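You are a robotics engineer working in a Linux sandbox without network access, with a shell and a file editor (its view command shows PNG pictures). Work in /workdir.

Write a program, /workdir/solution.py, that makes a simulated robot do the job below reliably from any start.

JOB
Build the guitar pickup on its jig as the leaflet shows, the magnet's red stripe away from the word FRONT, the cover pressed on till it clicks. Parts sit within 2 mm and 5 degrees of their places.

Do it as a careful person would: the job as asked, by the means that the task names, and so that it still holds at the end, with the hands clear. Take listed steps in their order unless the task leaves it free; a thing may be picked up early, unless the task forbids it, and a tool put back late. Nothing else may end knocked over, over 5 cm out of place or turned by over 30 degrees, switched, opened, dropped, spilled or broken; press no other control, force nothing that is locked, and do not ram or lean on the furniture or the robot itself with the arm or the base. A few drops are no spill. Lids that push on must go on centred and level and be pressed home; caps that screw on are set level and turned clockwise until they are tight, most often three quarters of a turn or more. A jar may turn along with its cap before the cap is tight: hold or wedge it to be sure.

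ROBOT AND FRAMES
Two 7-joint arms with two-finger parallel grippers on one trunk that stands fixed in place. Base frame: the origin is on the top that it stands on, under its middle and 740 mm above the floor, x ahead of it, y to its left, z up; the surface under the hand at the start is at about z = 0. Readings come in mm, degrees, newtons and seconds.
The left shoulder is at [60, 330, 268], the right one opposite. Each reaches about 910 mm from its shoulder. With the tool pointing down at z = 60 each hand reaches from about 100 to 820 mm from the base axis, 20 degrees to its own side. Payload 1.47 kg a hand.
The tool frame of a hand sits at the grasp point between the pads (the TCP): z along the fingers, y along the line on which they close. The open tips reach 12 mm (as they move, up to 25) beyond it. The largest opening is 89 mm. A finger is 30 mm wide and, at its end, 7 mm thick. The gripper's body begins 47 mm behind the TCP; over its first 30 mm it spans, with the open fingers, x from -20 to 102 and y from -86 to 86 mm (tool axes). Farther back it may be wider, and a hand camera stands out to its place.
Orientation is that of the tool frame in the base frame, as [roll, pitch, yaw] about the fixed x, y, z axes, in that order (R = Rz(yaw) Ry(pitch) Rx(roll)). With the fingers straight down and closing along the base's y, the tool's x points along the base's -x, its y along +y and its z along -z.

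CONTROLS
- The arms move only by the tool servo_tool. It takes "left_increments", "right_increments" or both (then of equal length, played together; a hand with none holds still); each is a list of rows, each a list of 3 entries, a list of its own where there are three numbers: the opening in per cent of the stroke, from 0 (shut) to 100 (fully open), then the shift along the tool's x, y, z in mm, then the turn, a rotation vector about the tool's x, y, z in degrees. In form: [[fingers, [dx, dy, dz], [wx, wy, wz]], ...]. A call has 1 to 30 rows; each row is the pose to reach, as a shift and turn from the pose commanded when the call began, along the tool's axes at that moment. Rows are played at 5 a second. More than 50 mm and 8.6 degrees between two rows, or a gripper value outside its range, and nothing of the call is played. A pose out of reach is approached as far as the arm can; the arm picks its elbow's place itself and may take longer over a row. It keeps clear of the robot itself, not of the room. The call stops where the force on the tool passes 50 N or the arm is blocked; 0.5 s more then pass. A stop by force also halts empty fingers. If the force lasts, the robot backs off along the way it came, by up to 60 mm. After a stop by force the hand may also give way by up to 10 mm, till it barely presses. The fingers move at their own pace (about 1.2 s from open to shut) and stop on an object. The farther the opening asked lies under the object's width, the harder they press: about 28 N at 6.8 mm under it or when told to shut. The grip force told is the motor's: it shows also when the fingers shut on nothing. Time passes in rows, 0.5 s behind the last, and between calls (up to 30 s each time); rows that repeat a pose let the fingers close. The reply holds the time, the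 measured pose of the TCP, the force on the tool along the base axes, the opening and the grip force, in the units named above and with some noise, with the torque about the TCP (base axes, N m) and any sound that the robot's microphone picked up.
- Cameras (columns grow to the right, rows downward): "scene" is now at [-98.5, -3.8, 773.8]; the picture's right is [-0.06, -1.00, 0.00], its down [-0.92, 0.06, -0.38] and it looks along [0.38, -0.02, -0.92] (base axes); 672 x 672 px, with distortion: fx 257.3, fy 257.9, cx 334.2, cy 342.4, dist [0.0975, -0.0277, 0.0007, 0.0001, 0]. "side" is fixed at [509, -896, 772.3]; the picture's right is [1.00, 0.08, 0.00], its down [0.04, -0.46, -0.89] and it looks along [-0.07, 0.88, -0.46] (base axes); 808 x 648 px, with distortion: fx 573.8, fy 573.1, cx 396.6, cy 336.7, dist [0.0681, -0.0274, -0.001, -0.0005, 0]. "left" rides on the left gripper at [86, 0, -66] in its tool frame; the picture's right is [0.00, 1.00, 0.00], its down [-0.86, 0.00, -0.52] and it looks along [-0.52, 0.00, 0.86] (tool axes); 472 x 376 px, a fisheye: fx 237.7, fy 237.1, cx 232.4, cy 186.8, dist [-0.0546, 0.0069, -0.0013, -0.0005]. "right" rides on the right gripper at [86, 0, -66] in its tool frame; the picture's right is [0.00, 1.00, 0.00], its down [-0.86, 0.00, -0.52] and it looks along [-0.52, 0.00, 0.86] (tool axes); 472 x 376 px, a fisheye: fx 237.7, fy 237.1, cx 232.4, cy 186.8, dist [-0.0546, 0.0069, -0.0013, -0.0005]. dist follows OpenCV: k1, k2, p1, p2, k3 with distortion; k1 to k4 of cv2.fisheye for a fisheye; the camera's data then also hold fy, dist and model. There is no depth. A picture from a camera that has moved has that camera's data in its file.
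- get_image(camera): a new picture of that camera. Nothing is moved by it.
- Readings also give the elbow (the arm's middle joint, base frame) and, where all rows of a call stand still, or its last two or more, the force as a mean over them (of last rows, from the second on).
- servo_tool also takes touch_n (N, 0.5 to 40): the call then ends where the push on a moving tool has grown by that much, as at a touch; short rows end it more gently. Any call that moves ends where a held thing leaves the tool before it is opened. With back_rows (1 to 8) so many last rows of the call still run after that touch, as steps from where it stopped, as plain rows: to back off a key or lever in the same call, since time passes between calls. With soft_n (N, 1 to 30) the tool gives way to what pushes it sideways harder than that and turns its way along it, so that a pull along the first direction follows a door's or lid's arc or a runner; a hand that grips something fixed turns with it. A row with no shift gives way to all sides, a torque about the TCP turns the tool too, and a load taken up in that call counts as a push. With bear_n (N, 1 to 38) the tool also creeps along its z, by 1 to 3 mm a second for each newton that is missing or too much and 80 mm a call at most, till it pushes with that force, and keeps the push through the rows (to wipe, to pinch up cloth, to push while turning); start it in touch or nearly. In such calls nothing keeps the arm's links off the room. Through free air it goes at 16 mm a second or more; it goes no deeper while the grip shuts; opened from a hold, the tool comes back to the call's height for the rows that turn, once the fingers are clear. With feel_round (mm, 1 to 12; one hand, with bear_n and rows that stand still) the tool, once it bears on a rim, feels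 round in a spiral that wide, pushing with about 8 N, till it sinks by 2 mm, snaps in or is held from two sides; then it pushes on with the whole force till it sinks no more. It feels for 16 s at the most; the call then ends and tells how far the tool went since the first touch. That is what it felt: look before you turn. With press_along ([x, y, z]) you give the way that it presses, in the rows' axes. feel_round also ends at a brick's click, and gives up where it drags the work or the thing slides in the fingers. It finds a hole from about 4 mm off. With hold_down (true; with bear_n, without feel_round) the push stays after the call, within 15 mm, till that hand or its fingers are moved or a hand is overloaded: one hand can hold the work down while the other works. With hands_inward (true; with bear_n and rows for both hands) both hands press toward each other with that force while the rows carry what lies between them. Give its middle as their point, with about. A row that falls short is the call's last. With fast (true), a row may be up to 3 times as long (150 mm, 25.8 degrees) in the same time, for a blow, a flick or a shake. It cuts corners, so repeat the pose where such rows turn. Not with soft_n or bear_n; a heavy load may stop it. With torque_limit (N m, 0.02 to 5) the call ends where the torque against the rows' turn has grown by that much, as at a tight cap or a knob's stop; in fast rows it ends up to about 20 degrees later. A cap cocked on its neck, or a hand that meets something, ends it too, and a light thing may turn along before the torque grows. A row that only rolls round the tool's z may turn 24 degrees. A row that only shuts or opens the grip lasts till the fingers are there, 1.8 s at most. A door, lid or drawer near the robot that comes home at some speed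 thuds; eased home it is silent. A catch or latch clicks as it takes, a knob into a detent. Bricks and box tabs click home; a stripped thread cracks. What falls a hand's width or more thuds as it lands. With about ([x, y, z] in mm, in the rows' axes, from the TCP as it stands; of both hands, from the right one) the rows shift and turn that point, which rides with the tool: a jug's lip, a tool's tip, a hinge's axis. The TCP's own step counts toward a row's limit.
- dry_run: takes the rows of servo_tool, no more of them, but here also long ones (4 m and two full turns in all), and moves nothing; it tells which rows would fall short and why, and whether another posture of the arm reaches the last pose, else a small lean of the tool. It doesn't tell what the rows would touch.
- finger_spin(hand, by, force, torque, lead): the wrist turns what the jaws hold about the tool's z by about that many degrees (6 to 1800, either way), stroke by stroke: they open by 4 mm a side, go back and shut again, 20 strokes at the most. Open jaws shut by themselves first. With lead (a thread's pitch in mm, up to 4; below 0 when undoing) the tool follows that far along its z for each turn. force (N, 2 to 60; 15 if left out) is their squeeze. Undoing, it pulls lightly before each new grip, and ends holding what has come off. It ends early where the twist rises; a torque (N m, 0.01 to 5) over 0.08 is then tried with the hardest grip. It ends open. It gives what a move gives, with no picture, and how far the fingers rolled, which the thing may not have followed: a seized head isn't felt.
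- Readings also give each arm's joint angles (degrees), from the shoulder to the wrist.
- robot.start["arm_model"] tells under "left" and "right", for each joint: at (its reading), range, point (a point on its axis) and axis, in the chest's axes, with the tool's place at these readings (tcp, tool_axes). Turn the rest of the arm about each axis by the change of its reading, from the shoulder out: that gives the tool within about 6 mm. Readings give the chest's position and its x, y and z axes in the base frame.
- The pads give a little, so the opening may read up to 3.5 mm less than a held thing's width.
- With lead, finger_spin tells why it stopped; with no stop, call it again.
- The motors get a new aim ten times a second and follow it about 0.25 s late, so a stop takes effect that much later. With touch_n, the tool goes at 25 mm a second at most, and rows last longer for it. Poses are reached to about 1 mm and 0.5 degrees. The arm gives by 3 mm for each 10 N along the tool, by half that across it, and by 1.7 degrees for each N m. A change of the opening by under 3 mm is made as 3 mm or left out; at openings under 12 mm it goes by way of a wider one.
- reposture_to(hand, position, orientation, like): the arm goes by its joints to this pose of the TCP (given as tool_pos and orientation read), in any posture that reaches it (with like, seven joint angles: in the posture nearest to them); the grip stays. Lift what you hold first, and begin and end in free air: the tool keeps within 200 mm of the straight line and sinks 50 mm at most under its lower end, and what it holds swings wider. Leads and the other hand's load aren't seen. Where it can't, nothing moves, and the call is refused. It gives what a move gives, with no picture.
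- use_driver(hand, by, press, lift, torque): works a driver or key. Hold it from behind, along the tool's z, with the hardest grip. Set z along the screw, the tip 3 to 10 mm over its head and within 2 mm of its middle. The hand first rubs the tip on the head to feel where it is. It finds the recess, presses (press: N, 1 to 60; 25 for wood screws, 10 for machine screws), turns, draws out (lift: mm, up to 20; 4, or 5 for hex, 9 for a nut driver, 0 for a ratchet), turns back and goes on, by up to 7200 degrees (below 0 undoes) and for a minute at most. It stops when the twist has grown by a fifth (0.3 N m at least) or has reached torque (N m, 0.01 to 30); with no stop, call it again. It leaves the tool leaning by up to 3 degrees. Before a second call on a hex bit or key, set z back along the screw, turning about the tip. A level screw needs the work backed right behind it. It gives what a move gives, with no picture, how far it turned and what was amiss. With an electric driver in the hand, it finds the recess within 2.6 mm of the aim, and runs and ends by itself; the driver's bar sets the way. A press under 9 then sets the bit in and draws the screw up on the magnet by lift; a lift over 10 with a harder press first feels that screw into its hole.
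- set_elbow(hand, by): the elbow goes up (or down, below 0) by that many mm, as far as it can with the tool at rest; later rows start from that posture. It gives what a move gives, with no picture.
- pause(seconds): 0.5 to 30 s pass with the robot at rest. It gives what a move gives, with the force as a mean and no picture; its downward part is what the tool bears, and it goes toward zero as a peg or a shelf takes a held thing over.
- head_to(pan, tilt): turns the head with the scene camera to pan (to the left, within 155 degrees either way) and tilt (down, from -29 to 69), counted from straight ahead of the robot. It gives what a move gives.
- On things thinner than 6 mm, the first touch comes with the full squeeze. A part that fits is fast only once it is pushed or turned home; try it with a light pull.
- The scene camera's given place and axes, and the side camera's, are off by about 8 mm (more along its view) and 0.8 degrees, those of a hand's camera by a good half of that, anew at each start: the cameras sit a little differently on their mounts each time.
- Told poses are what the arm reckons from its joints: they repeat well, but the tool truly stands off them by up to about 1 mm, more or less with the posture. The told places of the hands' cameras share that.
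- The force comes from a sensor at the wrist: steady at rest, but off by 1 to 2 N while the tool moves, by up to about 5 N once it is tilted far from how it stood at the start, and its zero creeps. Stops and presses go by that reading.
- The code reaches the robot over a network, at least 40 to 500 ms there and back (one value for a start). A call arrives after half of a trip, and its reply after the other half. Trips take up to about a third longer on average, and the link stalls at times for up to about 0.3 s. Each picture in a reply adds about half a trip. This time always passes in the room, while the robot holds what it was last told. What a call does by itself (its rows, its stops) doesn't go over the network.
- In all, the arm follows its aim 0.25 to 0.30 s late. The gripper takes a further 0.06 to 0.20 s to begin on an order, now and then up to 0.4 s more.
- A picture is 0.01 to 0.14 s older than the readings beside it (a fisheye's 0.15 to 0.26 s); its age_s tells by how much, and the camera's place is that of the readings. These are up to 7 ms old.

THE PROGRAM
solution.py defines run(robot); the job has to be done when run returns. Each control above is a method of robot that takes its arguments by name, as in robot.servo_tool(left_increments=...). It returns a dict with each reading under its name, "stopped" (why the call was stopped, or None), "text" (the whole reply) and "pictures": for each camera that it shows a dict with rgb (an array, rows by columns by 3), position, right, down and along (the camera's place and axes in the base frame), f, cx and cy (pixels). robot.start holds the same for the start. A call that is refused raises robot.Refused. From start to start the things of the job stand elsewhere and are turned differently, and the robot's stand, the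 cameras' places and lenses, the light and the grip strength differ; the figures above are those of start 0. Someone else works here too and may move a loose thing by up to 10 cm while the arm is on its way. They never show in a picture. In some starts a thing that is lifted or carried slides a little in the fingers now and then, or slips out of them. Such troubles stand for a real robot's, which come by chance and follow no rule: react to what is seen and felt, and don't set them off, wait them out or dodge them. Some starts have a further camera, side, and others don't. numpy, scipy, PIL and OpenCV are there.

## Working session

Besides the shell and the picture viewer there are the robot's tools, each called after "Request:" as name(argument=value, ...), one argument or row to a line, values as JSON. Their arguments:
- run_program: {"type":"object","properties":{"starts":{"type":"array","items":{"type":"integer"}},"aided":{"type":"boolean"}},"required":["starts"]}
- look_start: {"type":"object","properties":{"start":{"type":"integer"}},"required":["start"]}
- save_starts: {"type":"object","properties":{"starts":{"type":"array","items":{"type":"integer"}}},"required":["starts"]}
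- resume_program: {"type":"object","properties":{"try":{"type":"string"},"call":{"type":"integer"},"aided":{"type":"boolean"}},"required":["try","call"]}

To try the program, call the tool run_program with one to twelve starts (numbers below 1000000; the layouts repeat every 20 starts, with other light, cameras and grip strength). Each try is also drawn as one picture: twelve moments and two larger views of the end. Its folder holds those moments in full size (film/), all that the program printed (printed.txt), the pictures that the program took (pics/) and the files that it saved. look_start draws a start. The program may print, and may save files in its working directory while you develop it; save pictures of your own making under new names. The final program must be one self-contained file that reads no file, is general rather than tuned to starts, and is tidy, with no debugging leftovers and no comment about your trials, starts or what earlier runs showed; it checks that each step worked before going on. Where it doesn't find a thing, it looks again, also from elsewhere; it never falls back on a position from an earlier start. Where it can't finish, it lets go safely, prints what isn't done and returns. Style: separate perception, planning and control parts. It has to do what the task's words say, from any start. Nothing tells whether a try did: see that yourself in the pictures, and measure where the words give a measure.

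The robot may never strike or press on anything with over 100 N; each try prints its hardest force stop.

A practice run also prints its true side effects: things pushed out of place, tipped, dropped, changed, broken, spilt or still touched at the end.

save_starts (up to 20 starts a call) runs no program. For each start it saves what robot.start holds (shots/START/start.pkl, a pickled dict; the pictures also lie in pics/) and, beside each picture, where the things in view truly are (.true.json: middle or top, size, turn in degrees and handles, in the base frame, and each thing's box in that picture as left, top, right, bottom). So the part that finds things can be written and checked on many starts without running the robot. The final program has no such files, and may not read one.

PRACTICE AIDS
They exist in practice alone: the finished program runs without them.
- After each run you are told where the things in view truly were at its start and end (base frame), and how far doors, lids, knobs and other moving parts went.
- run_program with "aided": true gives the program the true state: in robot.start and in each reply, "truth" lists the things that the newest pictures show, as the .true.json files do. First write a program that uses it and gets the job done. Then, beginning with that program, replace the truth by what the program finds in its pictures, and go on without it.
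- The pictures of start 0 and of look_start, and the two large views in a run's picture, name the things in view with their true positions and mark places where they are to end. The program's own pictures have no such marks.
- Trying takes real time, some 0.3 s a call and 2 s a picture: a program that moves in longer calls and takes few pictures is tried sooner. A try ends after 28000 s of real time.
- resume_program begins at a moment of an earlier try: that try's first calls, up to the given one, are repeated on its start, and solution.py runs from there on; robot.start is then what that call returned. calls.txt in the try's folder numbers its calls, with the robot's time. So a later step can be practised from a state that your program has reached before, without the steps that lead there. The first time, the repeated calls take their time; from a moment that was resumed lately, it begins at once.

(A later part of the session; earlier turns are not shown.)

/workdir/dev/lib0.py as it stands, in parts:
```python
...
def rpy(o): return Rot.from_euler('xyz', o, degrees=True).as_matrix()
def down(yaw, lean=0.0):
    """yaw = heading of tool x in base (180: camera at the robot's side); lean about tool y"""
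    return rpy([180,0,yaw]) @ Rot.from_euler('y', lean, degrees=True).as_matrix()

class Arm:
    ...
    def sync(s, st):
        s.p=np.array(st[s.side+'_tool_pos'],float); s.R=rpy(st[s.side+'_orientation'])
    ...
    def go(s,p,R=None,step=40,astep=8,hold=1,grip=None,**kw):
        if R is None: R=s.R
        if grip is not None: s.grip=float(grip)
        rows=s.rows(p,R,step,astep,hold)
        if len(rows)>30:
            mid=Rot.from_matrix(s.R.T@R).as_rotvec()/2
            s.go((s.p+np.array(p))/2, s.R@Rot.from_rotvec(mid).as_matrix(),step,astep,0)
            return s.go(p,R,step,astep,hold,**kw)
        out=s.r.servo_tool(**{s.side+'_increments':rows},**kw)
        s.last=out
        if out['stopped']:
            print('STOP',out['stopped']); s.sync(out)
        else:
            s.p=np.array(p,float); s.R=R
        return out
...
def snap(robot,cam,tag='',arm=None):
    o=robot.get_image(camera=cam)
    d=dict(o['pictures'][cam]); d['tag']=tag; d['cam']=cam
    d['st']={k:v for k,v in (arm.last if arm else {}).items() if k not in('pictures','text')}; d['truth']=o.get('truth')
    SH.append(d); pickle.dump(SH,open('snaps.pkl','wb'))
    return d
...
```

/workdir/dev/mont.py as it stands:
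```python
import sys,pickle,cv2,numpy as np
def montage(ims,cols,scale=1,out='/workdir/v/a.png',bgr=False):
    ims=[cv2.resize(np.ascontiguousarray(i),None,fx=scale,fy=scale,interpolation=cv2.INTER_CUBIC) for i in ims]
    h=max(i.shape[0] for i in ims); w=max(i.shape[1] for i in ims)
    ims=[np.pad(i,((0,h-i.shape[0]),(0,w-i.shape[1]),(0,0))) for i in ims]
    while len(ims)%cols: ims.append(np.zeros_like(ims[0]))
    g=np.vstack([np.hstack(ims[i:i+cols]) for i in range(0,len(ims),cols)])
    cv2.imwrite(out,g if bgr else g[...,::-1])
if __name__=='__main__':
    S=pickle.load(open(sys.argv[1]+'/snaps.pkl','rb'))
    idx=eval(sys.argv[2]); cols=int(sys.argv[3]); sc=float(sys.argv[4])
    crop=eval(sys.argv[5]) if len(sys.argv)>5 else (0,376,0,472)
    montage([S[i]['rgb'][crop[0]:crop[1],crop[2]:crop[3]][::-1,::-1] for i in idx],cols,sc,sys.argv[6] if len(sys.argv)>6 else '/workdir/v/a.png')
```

View /workdir/v/a.png

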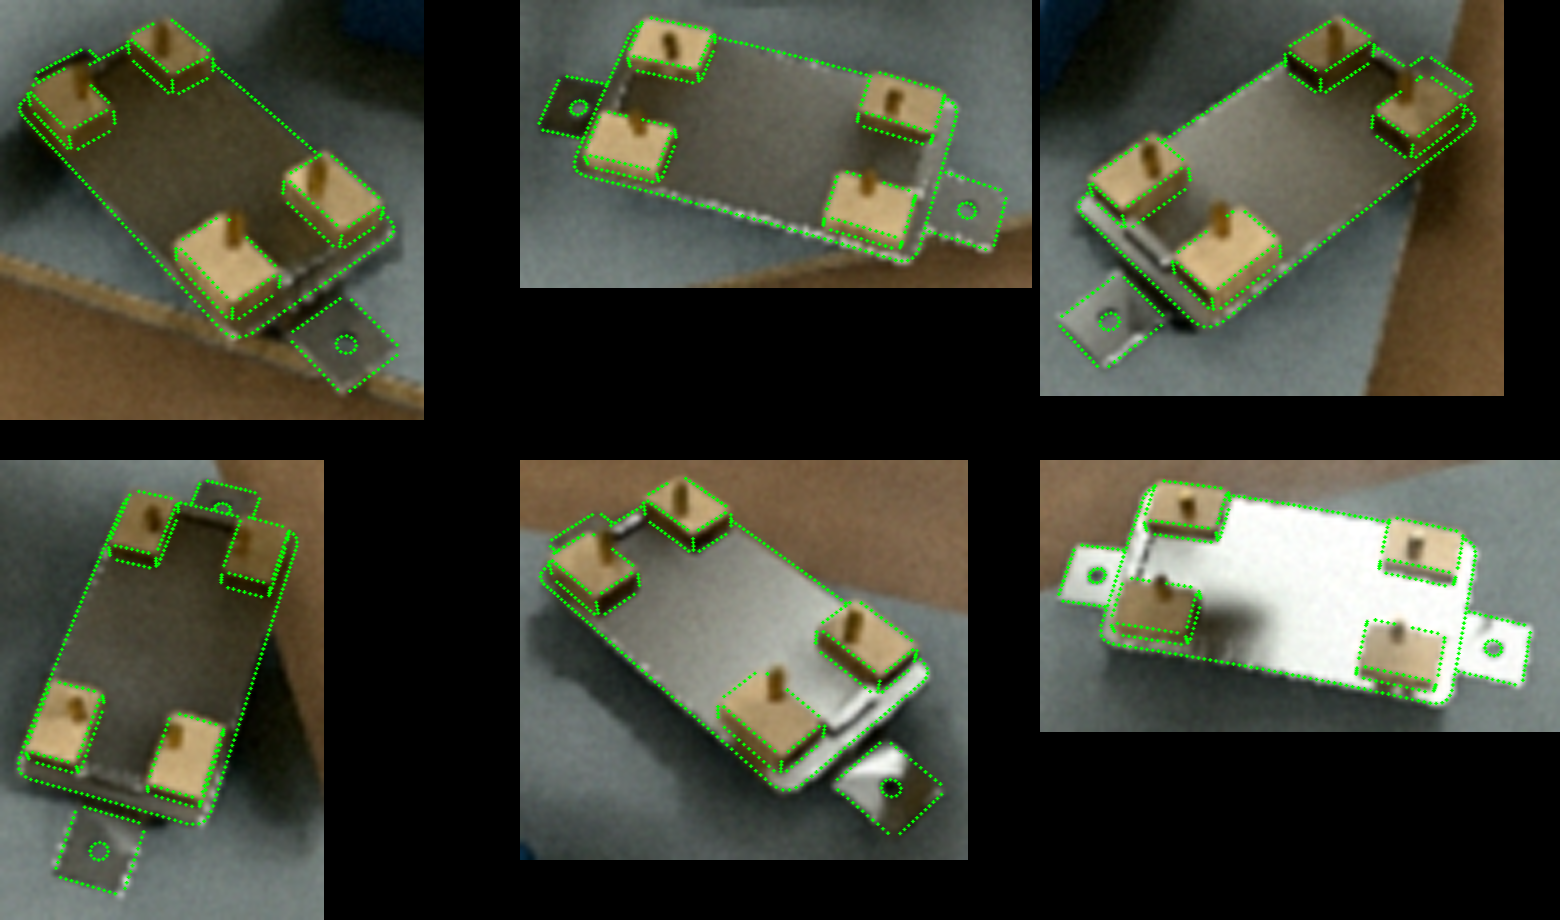

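View /workdir/v/b.png

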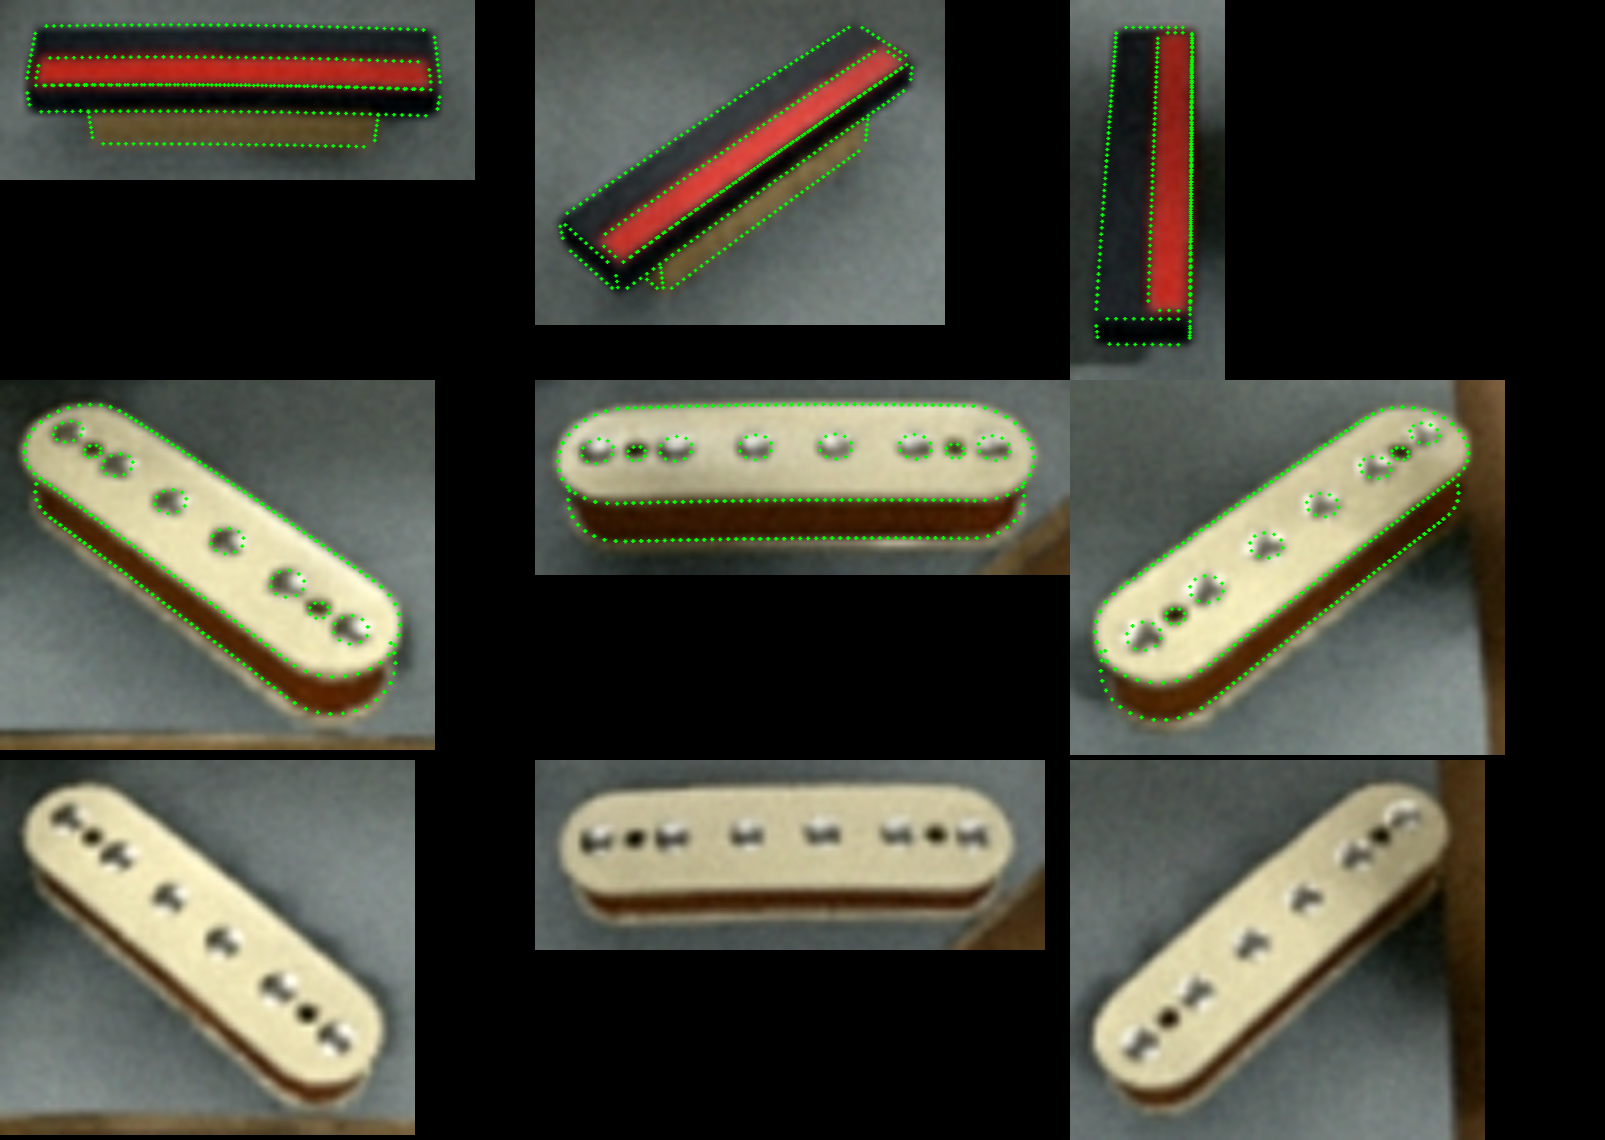

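View /workdir/v/c.png

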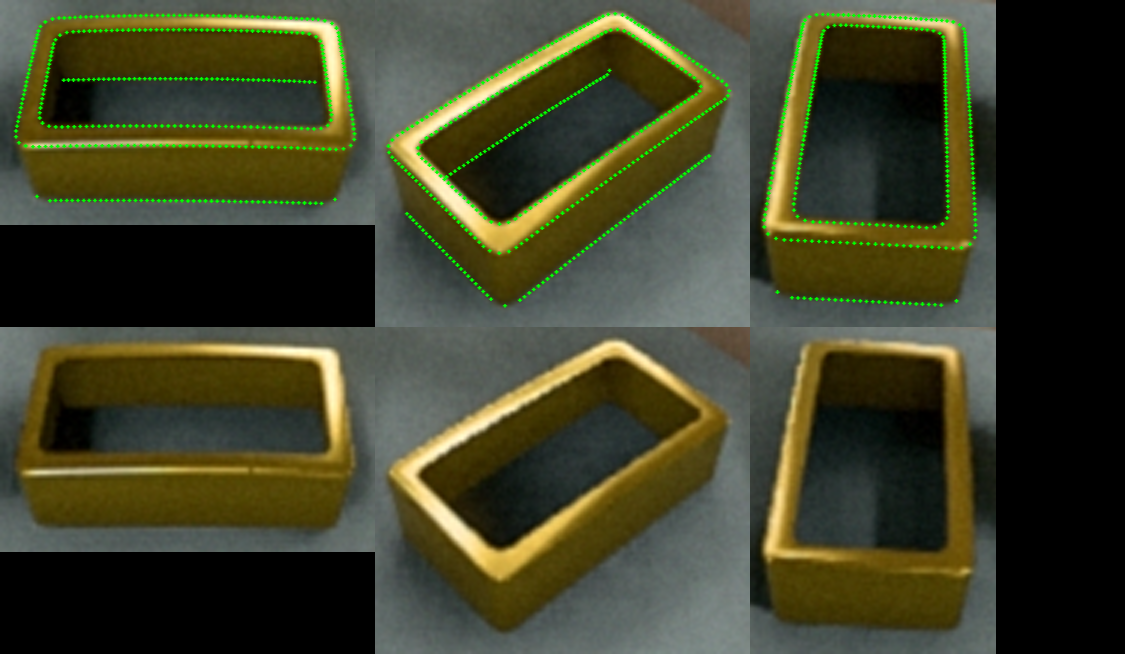

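```bash
cd /workdir; python3 - <<'EOF'
s=open('dev/lib0.py').read()
s=s.replace("        if R is None: R=s.R\n","        s.sync(s.last)\n        if R is None: R=s.R\n")
open('dev/lib0.py','w').write(s)
EOF
cat > dev/e3.py <<'EOF'
def run(robot):
    st=robot.start
    T={t['name']:t for t in st['truth']}
    L=Arm(robot,'left',st); R=Arm(robot,'right',st)
    L.go([300,400,330],down(180))
    D=down(180)
    p=np.array([230,-140,60.])
    R.go(p,D)
    def rep(tag,o): print(tag,o['t'],o['right_tool_pos'],o['right_orientation'],o['right_force'],o['right_gripper_width'],o['right_gripper_force'],o['stopped'])
    for k in range(3): rep('settle',R.go(p,D))
    for d in ([.3,0,0],[.6,0,0],[.3,0,0],[0,0,0],[0,.3,0],[0,.6,0],[0,.3,0],[0,0,0],[0,0,-5],[0,0,-10],[0,0,0]):
        rep(str(d),R.go(p+d,D))
    for g in (100,85,70,60,50,36,25,13,0):
        R.go([p[0],p[1],42],D,grip=g,hold=3)
        rep('open',R.last)
        snap(robot,'right','g%d'%g,R)
        o=R.go([p[0],p[1],15],D,step=2,touch_n=3,hold=0); rep('touch %d'%g,o)
        if g==100: print(o['text'])
        o=robot.pause(seconds=0.5); R.last=o; rep('  after',o)
    R.go([p[0],p[1],150],D,grip=100)
    # fingers seen by the other camera
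    R.go([330,-30,190],down(270-45)); 
    o=robot.reposture_to(hand='right',position=[330,-30,190],orientation=[180,0,180],like=[55,0,0,130,0,45,-125]); R.last=o; print(o['text'])
    L.go([330,230,170],down(90,-30)); L.go([330,105,150],down(90,-30))
    for g in (100,60,13,0):
        R.go([330,-30,190],down(180),grip=g,hold=3); L.last=R.last
        snap(robot,'left','f%d'%g,R)
    for g in (100,60,13,0):
        R.go([330,-30,190],down(90),grip=g,hold=3); L.last=R.last
        snap(robot,'left','f%d'%g,R)
    print(R.last['text'])
EOF
cat dev/lib0.py dev/e3.py > solution.py
```

```text
(no output)
```

Request:
run_program(
  starts=[19],
  aided=true,
)

```text
start 19: the program ran to its end; ended at 116 s after 73 calls; force stops 0; side effects: none; picture: runs/005_start19/film.png
truly, at the start (base frame, mm): pickup baseplate middle [157.0, 96.0, 11.0], turned -85.0 degrees; bar magnet middle [340.0, 130.0, 20.0], turned 90.0 degrees; black coil bobbin middle [446.0, 56.0, 6.0], turned 145.0 degrees; cream coil bobbin middle [201.0, -10.0, 15.0], turned -123.0 degrees; pickup cover middle [293.0, -150.0, 19.0], turned -90.0 degrees; pickup jig middle [295.0, -10.0, 22.0], turned -90.0 degrees; guitar pickup leaflet middle [600.0, 64.0, 133.0], turned -90.0 degrees; pickup work board middle [295.0, -10.0, 9.0], turned -90.0 degrees; blue pedal lead middle [314.0, 453.0, 4.0]; blue patch plug middle [205.0, 432.0, 7.0], turned -90.0 degrees; drum pad set volume knob middle [811.0, -270.0, 84.0], turned to 0.0 degrees (shut 0.0, open 270.0); yellow pedal lead middle [314.0, -473.0, 4.0]; blue patch plug middle [205.0, 474.0, 7.0], turned -90.0 degrees
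truly, at the end (base frame, mm): pickup baseplate middle [157.0, 96.0, 11.0], turned -85.0 degrees; bar magnet middle [340.0, 130.0, 20.0], turned 90.0 degrees; black coil bobbin middle [446.0, 56.0, 6.0], turned 145.0 degrees; cream coil bobbin middle [201.0, -10.0, 15.0], turned -123.0 degrees; pickup cover middle [293.0, -150.0, 19.0], turned -90.0 degrees; pickup jig middle [295.0, -10.0, 22.0], turned -90.0 degrees; pickup work board middle [295.0, -10.0, 9.0], turned -90.0 degrees; blue pedal lead middle [314.0, 453.0, 4.0]; blue patch plug middle [205.0, 432.0, 7.0], turned -90.0 degrees; guitar pickup leaflet middle [600.0, 64.0, 133.0], turned -90.0 degrees; blue patch plug middle [205.0, 474.0, 7.0], turned -90.0 degrees; red pedal lead middle [314.0, 537.0, 4.0]; red patch plug middle [205.0, 558.0, 7.0], turned -90.0 degrees
truly, parts that move: drum pad set volume knob turns from 0 (shut) to 270 (open) degrees: 0 at the start, 0 to 0 on the way, 0 at the end
 tool got
touch 13 75.8 [229.8, -139.4, 34.2] [-179.8, -0.1, -179.9] [-0.3, 0.0, 1.2] 11.3 0.0 stopped in row 6 (right hand): the force on the tool changed by as much as was asked; the commanded pose now lies on the row's line, as far along as the tool got
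  after 77.3 [229.8, -139.4, 34.2] [-179.8, -0.1, -179.9] [-0.3, 0.1, 0.9] 11.3 0.1 None
open 79.0 [230.7, -140.3, 42.5] [179.9, 0.0, 179.9] [0.2, 0.0, 0.1] 0.0 21.2 None
STOP stopped in row 7 (right hand): the force on the tool changed by as much as was asked; the commanded pose now lies on the row's line, as far along as the tool got
touch 0 82.0 [230.0, -140.0, 33.5] [179.9, 0.0, 179.9] [0.2, -0.5, 1.3] 0.0 22.7 stopped in row 7 (right hand): the force on the tool changed by as much as was asked; the commanded pose now lies on the row's line, as far along as the tool got
  after 83.5 [230.0, -140.0, 33.5] [179.9, 0.0, 179.9] [-0.1, -0.2, 1.1] 0.0 22.0 None
t: 89.9
left_tool_pos: [299.4, 399.9, 329.8]
left_orientation: [-180.0, 0.0, 180.0]
left_force: [-0.3, -0.1, 0.4]
left_torque: [0.01, -0.05, -0.01]
left_gripper_width: 88.9
left_gripper_force: 0.1
left_joint angles: [38.5, -57.7, -30.5, 135.5, -25.6, 97.5, -162.6]
left_elbow: [-98.0, 489.9, 463.0]
right_tool_pos: [330.2, -29.8, 189.9]
right_orientation: [179.9, 0.0, 179.9]
right_force: [0.1, 0.0, 0.0]
right_torque: [0.0, 0.01, 0.0]
right_gripper_width: 88.9
right_gripper_force: 0.2
right_joint angles: [50.3, -10.0, -2.2, 134.3, -0.4, 55.6, -131.6]
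right_elbow: [61.9, -330.0, 565.9]
chest position: [-0.1, -0.2, 267.9]
chest axes: [[1.0, 0.0, 0.0], [0.0, 1.0, 0.0], [0.0, 0.0, 1.0]]
head pan, tilt: [-8.1, 65.1]
t: 115.3
left_tool_pos: [321.2, 264.3, 216.4]
left_orientation: [-174.3, 21.1, 118.4]
left_force: [0.1, -0.5, 0.3]
left_mean force: [-0.04, -0.39, 0.29]
left_torque: [0.08, 0.0, -0.01]
left_gripper_width: 88.9
left_gripper_force: 0.1
left_joint angles: [91.2, -115.3, -50.2, 153.7, -59.9, 108.3, -175.4]
left_elbow: [105.9, 608.1, 172.9]
right_tool_pos: [330.3, -29.4, 190.2]
right_orientation: [-179.7, -0.3, 90.4]
right_force: [0.1, 0.3, -0.1]
right_mean force: [0.0, 0.03, 0.1]
right_torque: [-0.04, 0.01, 0.0]
right_gripper_width: 0.0
right_gripper_force: 21.2
right_joint angles: [42.0, -9.9, 5.7, 134.0, 1.7, 55.8, -43.8]
right_elbow: [57.1, -325.0, 566.0]
right joints allow a turn about the tool's z of: [220.0, -130.0]
chest position: [-0.1, -0.2, 267.9]
chest axes: [[1.0, 0.0, 0.0], [0.0, 1.0, 0.0], [0.0, 0.0, 1.0]]
head pan, tilt: [-8.1, 65.1]
```

```bash
cd /workdir; grep -v STOP runs/005_start19/printed.txt | cut -c1-110 | head -68; python3 dev/mont.py runs/005_start19 "[0,2,4,5,7,8,9,12,16]" 3 1.35
```

```text
settle 6.2 [230.7, -140.0, 60.1] [180.0, -0.1, -179.9] [0.1, -0.3, 0.1] 88.9 0.0 None
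settle 7.6 [229.6, -140.0, 60.0] [-179.9, -0.1, 179.7] [0.2, -0.4, 0.1] 88.9 0.1 None
settle 9.0 [230.7, -140.1, 60.0] [179.6, 0.5, -179.8] [0.6, -0.1, 0.0] 88.9 0.1 None
[0.3, 0, 0] 10.5 [229.6, -139.9, 60.0] [-179.9, -0.1, 179.6] [0.1, -0.2, -0.1] 88.9 0.1 None
[0.6, 0, 0] 11.9 [230.7, -139.9, 59.7] [-179.9, -0.1, -179.9] [0.0, -0.3, 0.4] 88.9 0.0 None
[0.3, 0, 0] 13.4 [230.7, -140.0, 59.7] [-179.9, -0.1, -179.8] [0.1, -0.1, 0.0] 88.9 0.1 None
[0, 0, 0] 14.8 [229.5, -139.7, 60.7] [180.0, -0.1, -179.8] [0.3, -0.2, 0.2] 88.9 0.1 None
[0, 0.3, 0] 16.2 [230.6, -140.2, 59.9] [-179.9, 0.4, 179.7] [0.3, -0.1, 0.2] 88.9 0.1 None
[0, 0.6, 0] 17.7 [229.8, -139.0, 59.7] [179.5, -0.2, -179.8] [0.1, -0.1, -0.2] 88.9 0.2 None
[0, 0.3, 0] 19.2 [229.5, -139.7, 59.8] [-179.9, 0.2, 179.7] [0.2, 0.0, 0.1] 88.9 0.1 None
[0, 0, 0] 20.6 [230.8, -139.8, 60.8] [180.0, -0.3, -179.8] [-0.2, 0.3, 0.2] 88.9 0.1 None
[0, 0, -5] 22.1 [229.3, -140.0, 54.7] [-179.8, 0.2, 179.8] [0.1, -0.2, -0.2] 88.9 0.1 None
[0, 0, -10] 23.6 [230.4, -140.7, 50.2] [-179.8, 0.1, -179.7] [0.1, 0.0, 0.3] 88.9 0.0 None
[0, 0, 0] 24.9 [230.1, -139.8, 59.8] [179.6, -0.3, 179.8] [0.5, 0.0, -0.1] 88.9 0.1 None
open 26.7 [230.2, -139.9, 42.4] [-179.8, 0.1, 179.8] [-0.2, 0.0, 0.3] 88.9 0.0 None
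touch 100 31.0 [230.0, -139.4, 21.7] [-179.9, 0.1, -179.8] [-0.2, -1.1, 1.3] 88.9 0.1 stopped in row 13 (right
t: 31.0
left_tool_pos: [299.4, 399.9, 329.8]
left_orientation: [-180.0, 0.0, 180.0]
left_force: [-0.2, -0.1, 0.1]
left_torque: [0.02, -0.03, -0.01]
left_gripper_width: 88.9
left_gripper_force: 0.1
left_joint angles: [38.5, -57.7, -30.5, 135.5, -25.6, 97.5, -162.6]
left_elbow: [-98.0, 489.9, 463.0]
right_tool_pos: [230.0, -139.4, 21.7]
right_orientation: [-179.9, 0.1, -179.8]
right_force: [-0.2, -1.1, 1.3]
right_torque: [0.1, 0.0, 0.02]
right_gripper_width: 88.9
right_gripper_force: 0.1
right_joint angles: [80.9, -14.0, -40.3, 171.3, -25.8, 21.5, -114.6]
right_elbow: [88.0, -367.0, 562.0]
right joints allow a turn about the tool's z of: [330.0, -90.0]
chest position: [-0.1, -0.2, 267.9]
chest axes: [[1.0, 0.0, 0.0], [0.0, 1.0, 0.0], [0.0, 0.0, 1.0]]
head pan, tilt: [-8.1, 65.1]
stopped in row 13 (right hand): the force on the tool changed by as much as was asked; the commanded pose now 
  after 32.4 [230.0, -139.4, 21.7] [-179.8, 0.1, -179.7] [-0.4, -1.2, 1.1] 88.9 0.1 None
open 34.3 [229.7, -140.8, 41.9] [179.7, 0.1, 179.8] [-0.1, 0.2, 0.0] 76.0 0.0 None
touch 85 38.0 [229.7, -140.5, 26.0] [179.8, 0.1, 179.8] [0.1, 0.0, 1.6] 76.0 0.5 stopped in row 10 (right hand
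  after 39.5 [229.7, -140.5, 26.0] [179.8, 0.1, 179.8] [0.3, -0.4, 1.4] 76.0 0.1 None
open 41.2 [230.1, -139.9, 42.2] [-179.7, -0.2, -179.7] [0.1, 0.0, 0.0] 62.0 0.1 None
touch 70 44.5 [230.8, -139.1, 29.9] [-179.9, -0.1, -179.7] [-0.1, 0.1, 1.2] 62.0 0.3 stopped in row 8 (right h
  after 45.9 [230.8, -139.2, 29.9] [180.0, -0.1, -179.7] [0.1, 0.4, 0.6] 62.0 0.3 None
open 47.8 [229.5, -140.6, 42.0] [-180.0, -0.1, 179.8] [-0.2, -0.3, 0.1] 53.0 0.1 None
touch 60 50.9 [229.8, -139.6, 31.7] [-180.0, -0.1, 179.8] [-0.3, -0.5, 1.5] 53.0 0.5 stopped in row 8 (right h
  after 52.4 [229.8, -139.7, 31.7] [-180.0, -0.1, 179.8] [-0.2, -0.4, 1.3] 53.0 0.4 None
open 54.2 [229.8, -140.3, 42.1] [-180.0, -0.1, 179.9] [0.1, -0.1, 0.1] 44.5 0.2 None
touch 50 57.2 [229.9, -140.1, 32.8] [-180.0, -0.1, 179.9] [-0.2, -0.2, 1.0] 44.5 0.0 stopped in row 7 (right h
  after 58.6 [229.9, -140.1, 32.8] [-180.0, -0.1, 179.9] [-0.5, -0.1, 0.7] 44.5 0.0 None
open 60.5 [230.2, -140.5, 42.0] [180.0, 0.4, -179.9] [0.1, -0.4, -0.1] 32.4 0.1 None
touch 36 63.5 [229.8, -140.4, 34.1] [180.0, 0.4, -179.9] [-0.2, -0.6, 1.4] 32.4 0.0 stopped in row 6 (right ha
  after 64.9 [229.9, -140.3, 34.2] [180.0, 0.4, -179.9] [-0.3, 0.1, 1.0] 32.4 0.0 None
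open 66.8 [230.2, -140.0, 41.8] [179.9, -0.1, -179.9] [-0.2, -0.3, -0.1] 22.2 0.0 None
touch 25 69.5 [230.3, -140.4, 34.5] [-180.0, -0.1, -179.9] [-0.1, -0.5, 1.0] 21.8 0.0 stopped in row 6 (right 
  after 71.0 [230.4, -140.2, 34.6] [179.9, -0.1, -179.9] [0.0, -0.2, 1.0] 22.2 0.0 None
open 72.9 [230.4, -139.9, 42.0] [-179.8, -0.1, -179.9] [0.0, -0.2, 0.0] 11.3 0.1 None
touch 13 75.8 [229.8, -139.4, 34.2] [-179.8, -0.1, -179.9] [-0.3, 0.0, 1.2] 11.3 0.0 stopped in row 6 (right h
  after 77.3 [229.8, -139.4, 34.2] [-179.8, -0.1, -179.9] [-0.3, 0.1, 0.9] 11.3 0.1 None
open 79.0 [230.7, -140.3, 42.5] [179.9, 0.0, 179.9] [0.2, 0.0, 0.1] 0.0 21.2 None
touch 0 82.0 [230.0, -140.0, 33.5] [179.9, 0.0, 179.9] [0.2, -0.5, 1.3] 0.0 22.7 stopped in row 7 (right hand)
  after 83.5 [230.0, -140.0, 33.5] [179.9, 0.0, 179.9] [-0.1, -0.2, 1.1] 0.0 22.0 None
t: 89.9
left_tool_pos: [299.4, 399.9, 329.8]
left_orientation: [-180.0, 0.0, 180.0]
left_force: [-0.3, -0.1, 0.4]
left_torque: [0.01, -0.05, -0.01]
```

View /workdir/v/a.png

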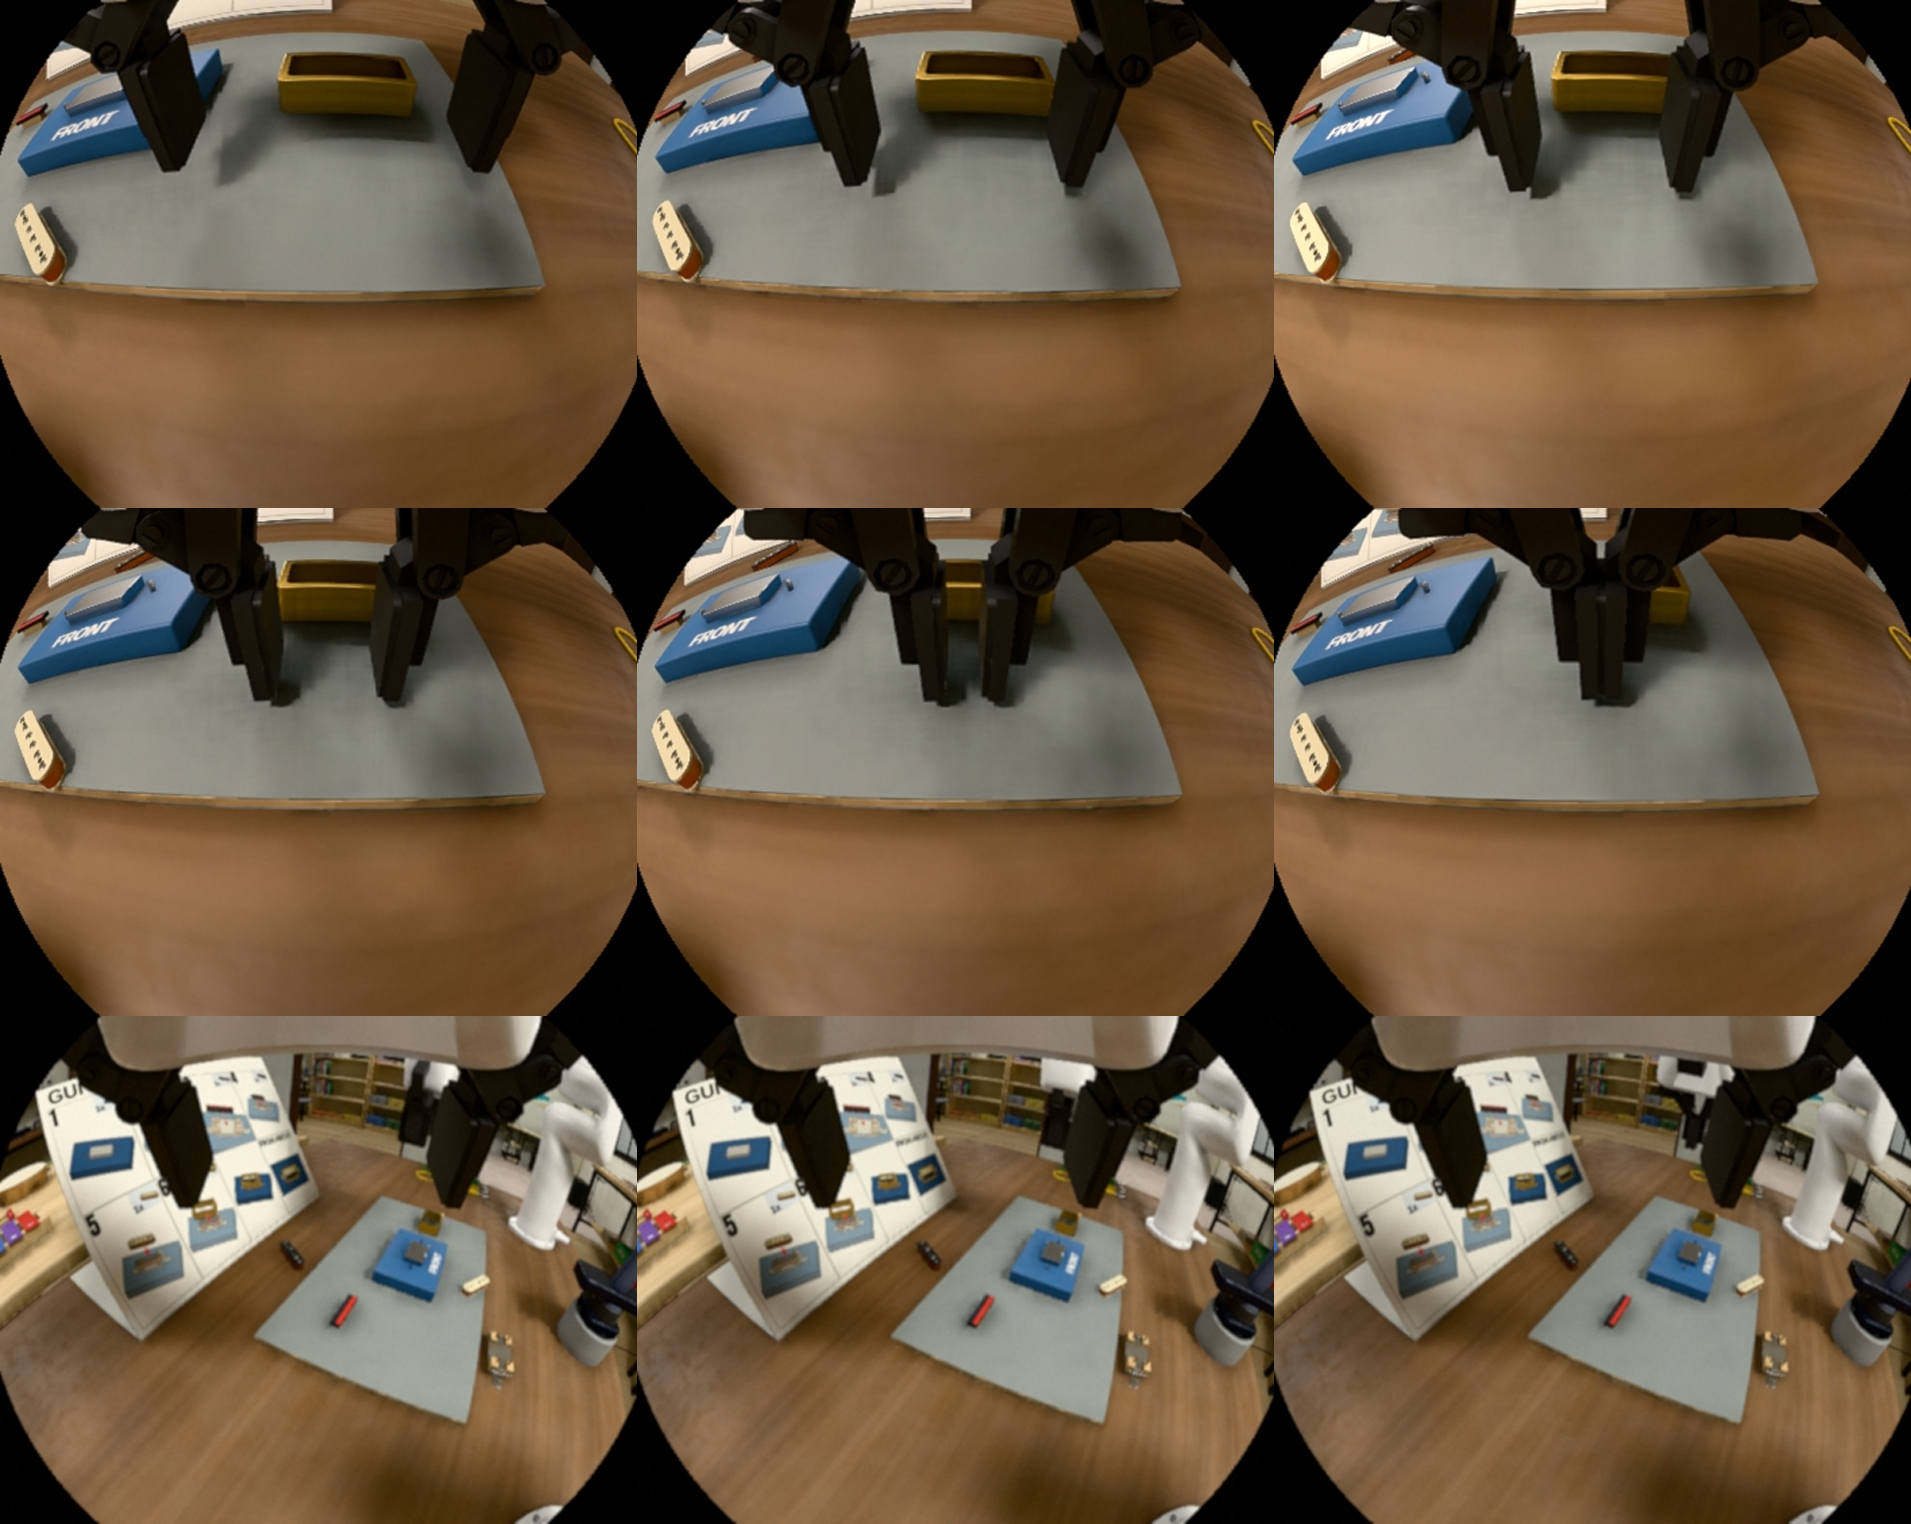

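```bash
cd /workdir; cat > dev/e4.py <<'EOF'
def run(robot):
    st=robot.start
    L=Arm(robot,'left',st); R=Arm(robot,'right',st)
    L.go([300,400,330],down(180))
    D=down(180)
    p=np.array([295,-10,80.])
    o=robot.reposture_to(hand='right',position=[295,-10,120],orientation=[180,0,180],like=[54,0,0,140,0,40,-125]); R.last=o
    R.go(p,D)
    c=np.zeros(3); log=[]
    def mv(tag,ds,hold=1,**kw):
        nonlocal c
        rows=[[100,list(D.T@np.array(d,float)),[0,0,0]] for d in ds]
        rows+=[rows[-1]]*hold
        o=robot.servo_tool(right_increments=rows,**kw); c=c+ds[-1]
        e=Rot.from_matrix(rpy(o['right_orientation'])@D.T).as_rotvec(degrees=True)
        print(tag,np.round(c,2),np.round(np.array(o['right_tool_pos'])-p-c,1),np.round(e,1),o['right_joint angles'])
    for k in range(2): mv('still',[[0,0,0]])
    for k in range(14): mv('x+',[[.15,0,0]])
    for k in range(14): mv('x-',[[-.15,0,0]])
    for k in range(8): mv('y+',[[0,.2,0]])
    for k in range(8): mv('y-',[[0,-.2,0]])
    for k in range(5): mv('updown',[[0,0,10],[0,0,10],[0,0,5],[0,0,0]])
    for k in range(10): mv('updown x',[[0.2,0,10],[0.2,0,10],[0.2,0,5],[0.2,0,0]])
    for k in range(12): mv('down',[[0,0,-1]])
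    for k in range(3): mv('hold',[[0,0,0]],hold=10)
    for k in range(5): mv('slow',[[0,0,10],[0,0,10]]+[[0,0,z] for z in range(9,-1,-1)],hold=4)
EOF
cat dev/lib0.py dev/e4.py > solution.py
```

```text
(no output)
```

Request:
run_program(
  starts=[19],
)

```text
start 19: the program ran to its end; ended at 149 s after 84 calls; force stops 0; side effects: none; picture: runs/006_start19/film.png
truly, at the start (base frame, mm): pickup baseplate middle [157.0, 96.0, 11.0], turned -85.0 degrees; bar magnet middle [340.0, 130.0, 20.0], turned 90.0 degrees; black coil bobbin middle [446.0, 56.0, 6.0], turned 145.0 degrees; cream coil bobbin middle [201.0, -10.0, 15.0], turned -123.0 degrees; pickup cover middle [293.0, -150.0, 19.0], turned -90.0 degrees; pickup jig middle [295.0, -10.0, 22.0], turned -90.0 degrees; guitar pickup leaflet middle [600.0, 64.0, 133.0], turned -90.0 degrees; pickup work board middle [295.0, -10.0, 9.0], turned -90.0 degrees; blue pedal lead middle [314.0, 453.0, 4.0]; blue patch plug middle [205.0, 432.0, 7.0], turned -90.0 degrees; drum pad set volume knob middle [811.0, -270.0, 84.0], turned to 0.0 degrees (shut 0.0, open 270.0); yellow pedal lead middle [314.0, -473.0, 4.0]; blue patch plug middle [205.0, 474.0, 7.0], turned -90.0 degrees
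truly, at the end (base frame, mm): pickup baseplate middle [157.0, 96.0, 11.0], turned -85.0 degrees; bar magnet middle [340.0, 130.0, 20.0], turned 90.0 degrees; black coil bobbin middle [446.0, 56.0, 6.0], turned 145.0 degrees; cream coil bobbin middle [201.0, -10.0, 15.0], turned -123.0 degrees; pickup cover middle [293.0, -150.0, 19.0], turned -90.0 degrees; pickup jig middle [295.0, -10.0, 22.0], turned -90.0 degrees; pickup work board middle [295.0, -10.0, 9.0], turned -90.0 degrees; guitar pickup leaflet middle [600.0, 64.0, 133.0], turned -90.0 degrees; blue pedal lead middle [314.0, 453.0, 4.0]; blue patch plug middle [205.0, 432.0, 7.0], turned -90.0 degrees; blue patch plug middle [205.0, 474.0, 7.0], turned -90.0 degrees; red patch plug middle [205.0, 516.0, 7.0], turned -90.0 degrees; red pedal lead middle [314.0, 537.0, 4.0]; red patch plug middle [205.0, 558.0, 7.0], turned -90.0 degrees
truly, parts that move: drum pad set volume knob turns from 0 (shut) to 270 (open) degrees: 0 at the start, 0 to 0 on the way, 0 at the end
1.2, 1.4, 142.9, 0.0, 36.1, -126.4]
updown x [1.2 0.  0. ] [0.1 0.2 1.1] [-0.1  0.1  0. ] [52.0, 1.2, 1.5, 142.8, 0.0, 36.1, -126.4]
updown x [1.4 0.  0. ] [ 0.2 -0.   0.8] [-0.1  0.1  0. ] [51.9, 1.2, 1.7, 142.9, 0.0, 36.1, -126.4]
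updown x [1.6 0.  0. ] [-0.3 -0.6  0.3] [-0.1  0.1  0. ] [51.7, 1.3, 1.8, 142.9, 0.0, 36.0, -126.4]
updown x [1.8 0.  0. ] [-0.3 -0.5  0. ] [-0.1  0.1 -0.1] [51.6, 1.3, 2.0, 142.9, 0.0, 36.0, -126.4]
updown x [2. 0. 0.] [-0.4 -0.8  0.7] [-0.1  0.1 -0.1] [51.4, 1.2, 2.1, 142.9, 0.0, 36.1, -126.5]
down [ 2.  0. -1.] [-0.4 -0.7  1. ] [-0.1  0.1  0. ] [51.4, 1.4, 2.1, 142.9, 0.0, 35.9, -126.5]
down [ 2.  0. -2.] [-0.1 -0.3  0.7] [-0.1  0.1 -0.1] [51.4, 1.6, 2.1, 142.9, 0.0, 35.7, -126.5]
down [ 2.  0. -3.] [-0.4 -0.4  0.7] [-0.1  0.1  0. ] [51.3, 1.7, 2.1, 143.0, 0.0, 35.5, -126.5]
down [ 2.  0. -4.] [-0.1 -0.4  0.5] [-0.1  0.1  0. ] [51.3, 1.9, 2.1, 143.0, -0.1, 35.3, -126.5]
down [ 2.  0. -5.] [-0.1 -0.5  0.7] [-0.1  0.1 -0.1] [51.3, 2.0, 2.1, 143.0, -0.1, 35.1, -126.4]
down [ 2.  0. -6.] [-0.2 -0.3  0.6] [-0.1  0.1  0. ] [51.3, 2.2, 2.1, 143.1, -0.1, 34.9, -126.4]
down [ 2.  0. -7.] [-0.5 -0.6  0.3] [-0.1  0.1 -0.1] [51.3, 2.3, 2.1, 143.1, -0.1, 34.7, -126.4]
down [ 2.  0. -8.] [-0.2 -0.3  0.6] [-0.1  0.1 -0.1] [51.3, 2.5, 2.1, 143.2, -0.1, 34.5, -126.4]
down [ 2.  0. -9.] [-0.2 -0.4  0.4] [-0.1  0.1 -0.1] [51.3, 2.6, 2.1, 143.2, -0.1, 34.3, -126.4]
down [  2.   0. -10.] [-0.1 -0.6  0.4] [-0.1  0.1 -0.1] [51.3, 2.8, 2.2, 143.2, -0.1, 34.1, -126.4]
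down [  2.   0. -11.] [-0.1 -0.5  0.3] [-0.1  0.1 -0.1] [51.3, 3.0, 2.2, 143.3, -0.1, 33.9, -126.4]
down [  2.   0. -12.] [ 0.  -0.5  0.3] [-0.1  0.1 -0.1] [51.3, 3.1, 2.2, 143.3, -0.2, 33.8, -126.4]
hold [  2.   0. -12.] [ 0.  -0.5  0.4] [-0.1  0.1 -0.1] [51.3, 3.1, 2.2, 143.3, -0.2, 33.8, -126.4]
hold [  2.   0. -12.] [ 0.  -0.5  0.4] [-0.1  0.1 -0.1] [51.3, 3.1, 2.2, 143.3, -0.2, 33.8, -126.4]
hold [  2.   0. -12.] [ 0.  -0.5  0.4] [-0.1  0.1 -0.1] [51.3, 3.1, 2.2, 143.3, -0.2, 33.8, -126.4]
slow [  2.   0. -12.] [ 0.1 -0.1  0.5] [-0.1  0.1 -0.1] [51.1, 3.1, 2.3, 143.2, -0.2, 33.8, -126.4]
slow [  2.   0. -12.] [-0.1 -0.4  0.7] [-0.1  0.1 -0.1] [50.9, 3.1, 2.5, 143.3, -0.2, 33.8, -126.3]
slow [  2.   0. -12.] [-0.2 -0.3  0.8] [-0.1  0.1 -0.1] [50.8, 3.1, 2.7, 143.3, -0.2, 33.8, -126.3]
slow [  2.   0. -12.] [-0.4 -0.2  0.4] [-0.1  0.1 -0.1] [50.6, 3.1, 2.9, 143.3, -0.2, 33.8, -126.3]
slow [  2.   0. -12.] [-0.2 -0.   0.9] [-0.1  0.1 -0.1] [50.5, 3.0, 3.0, 143.2, -0.2, 33.9, -126.3]
```

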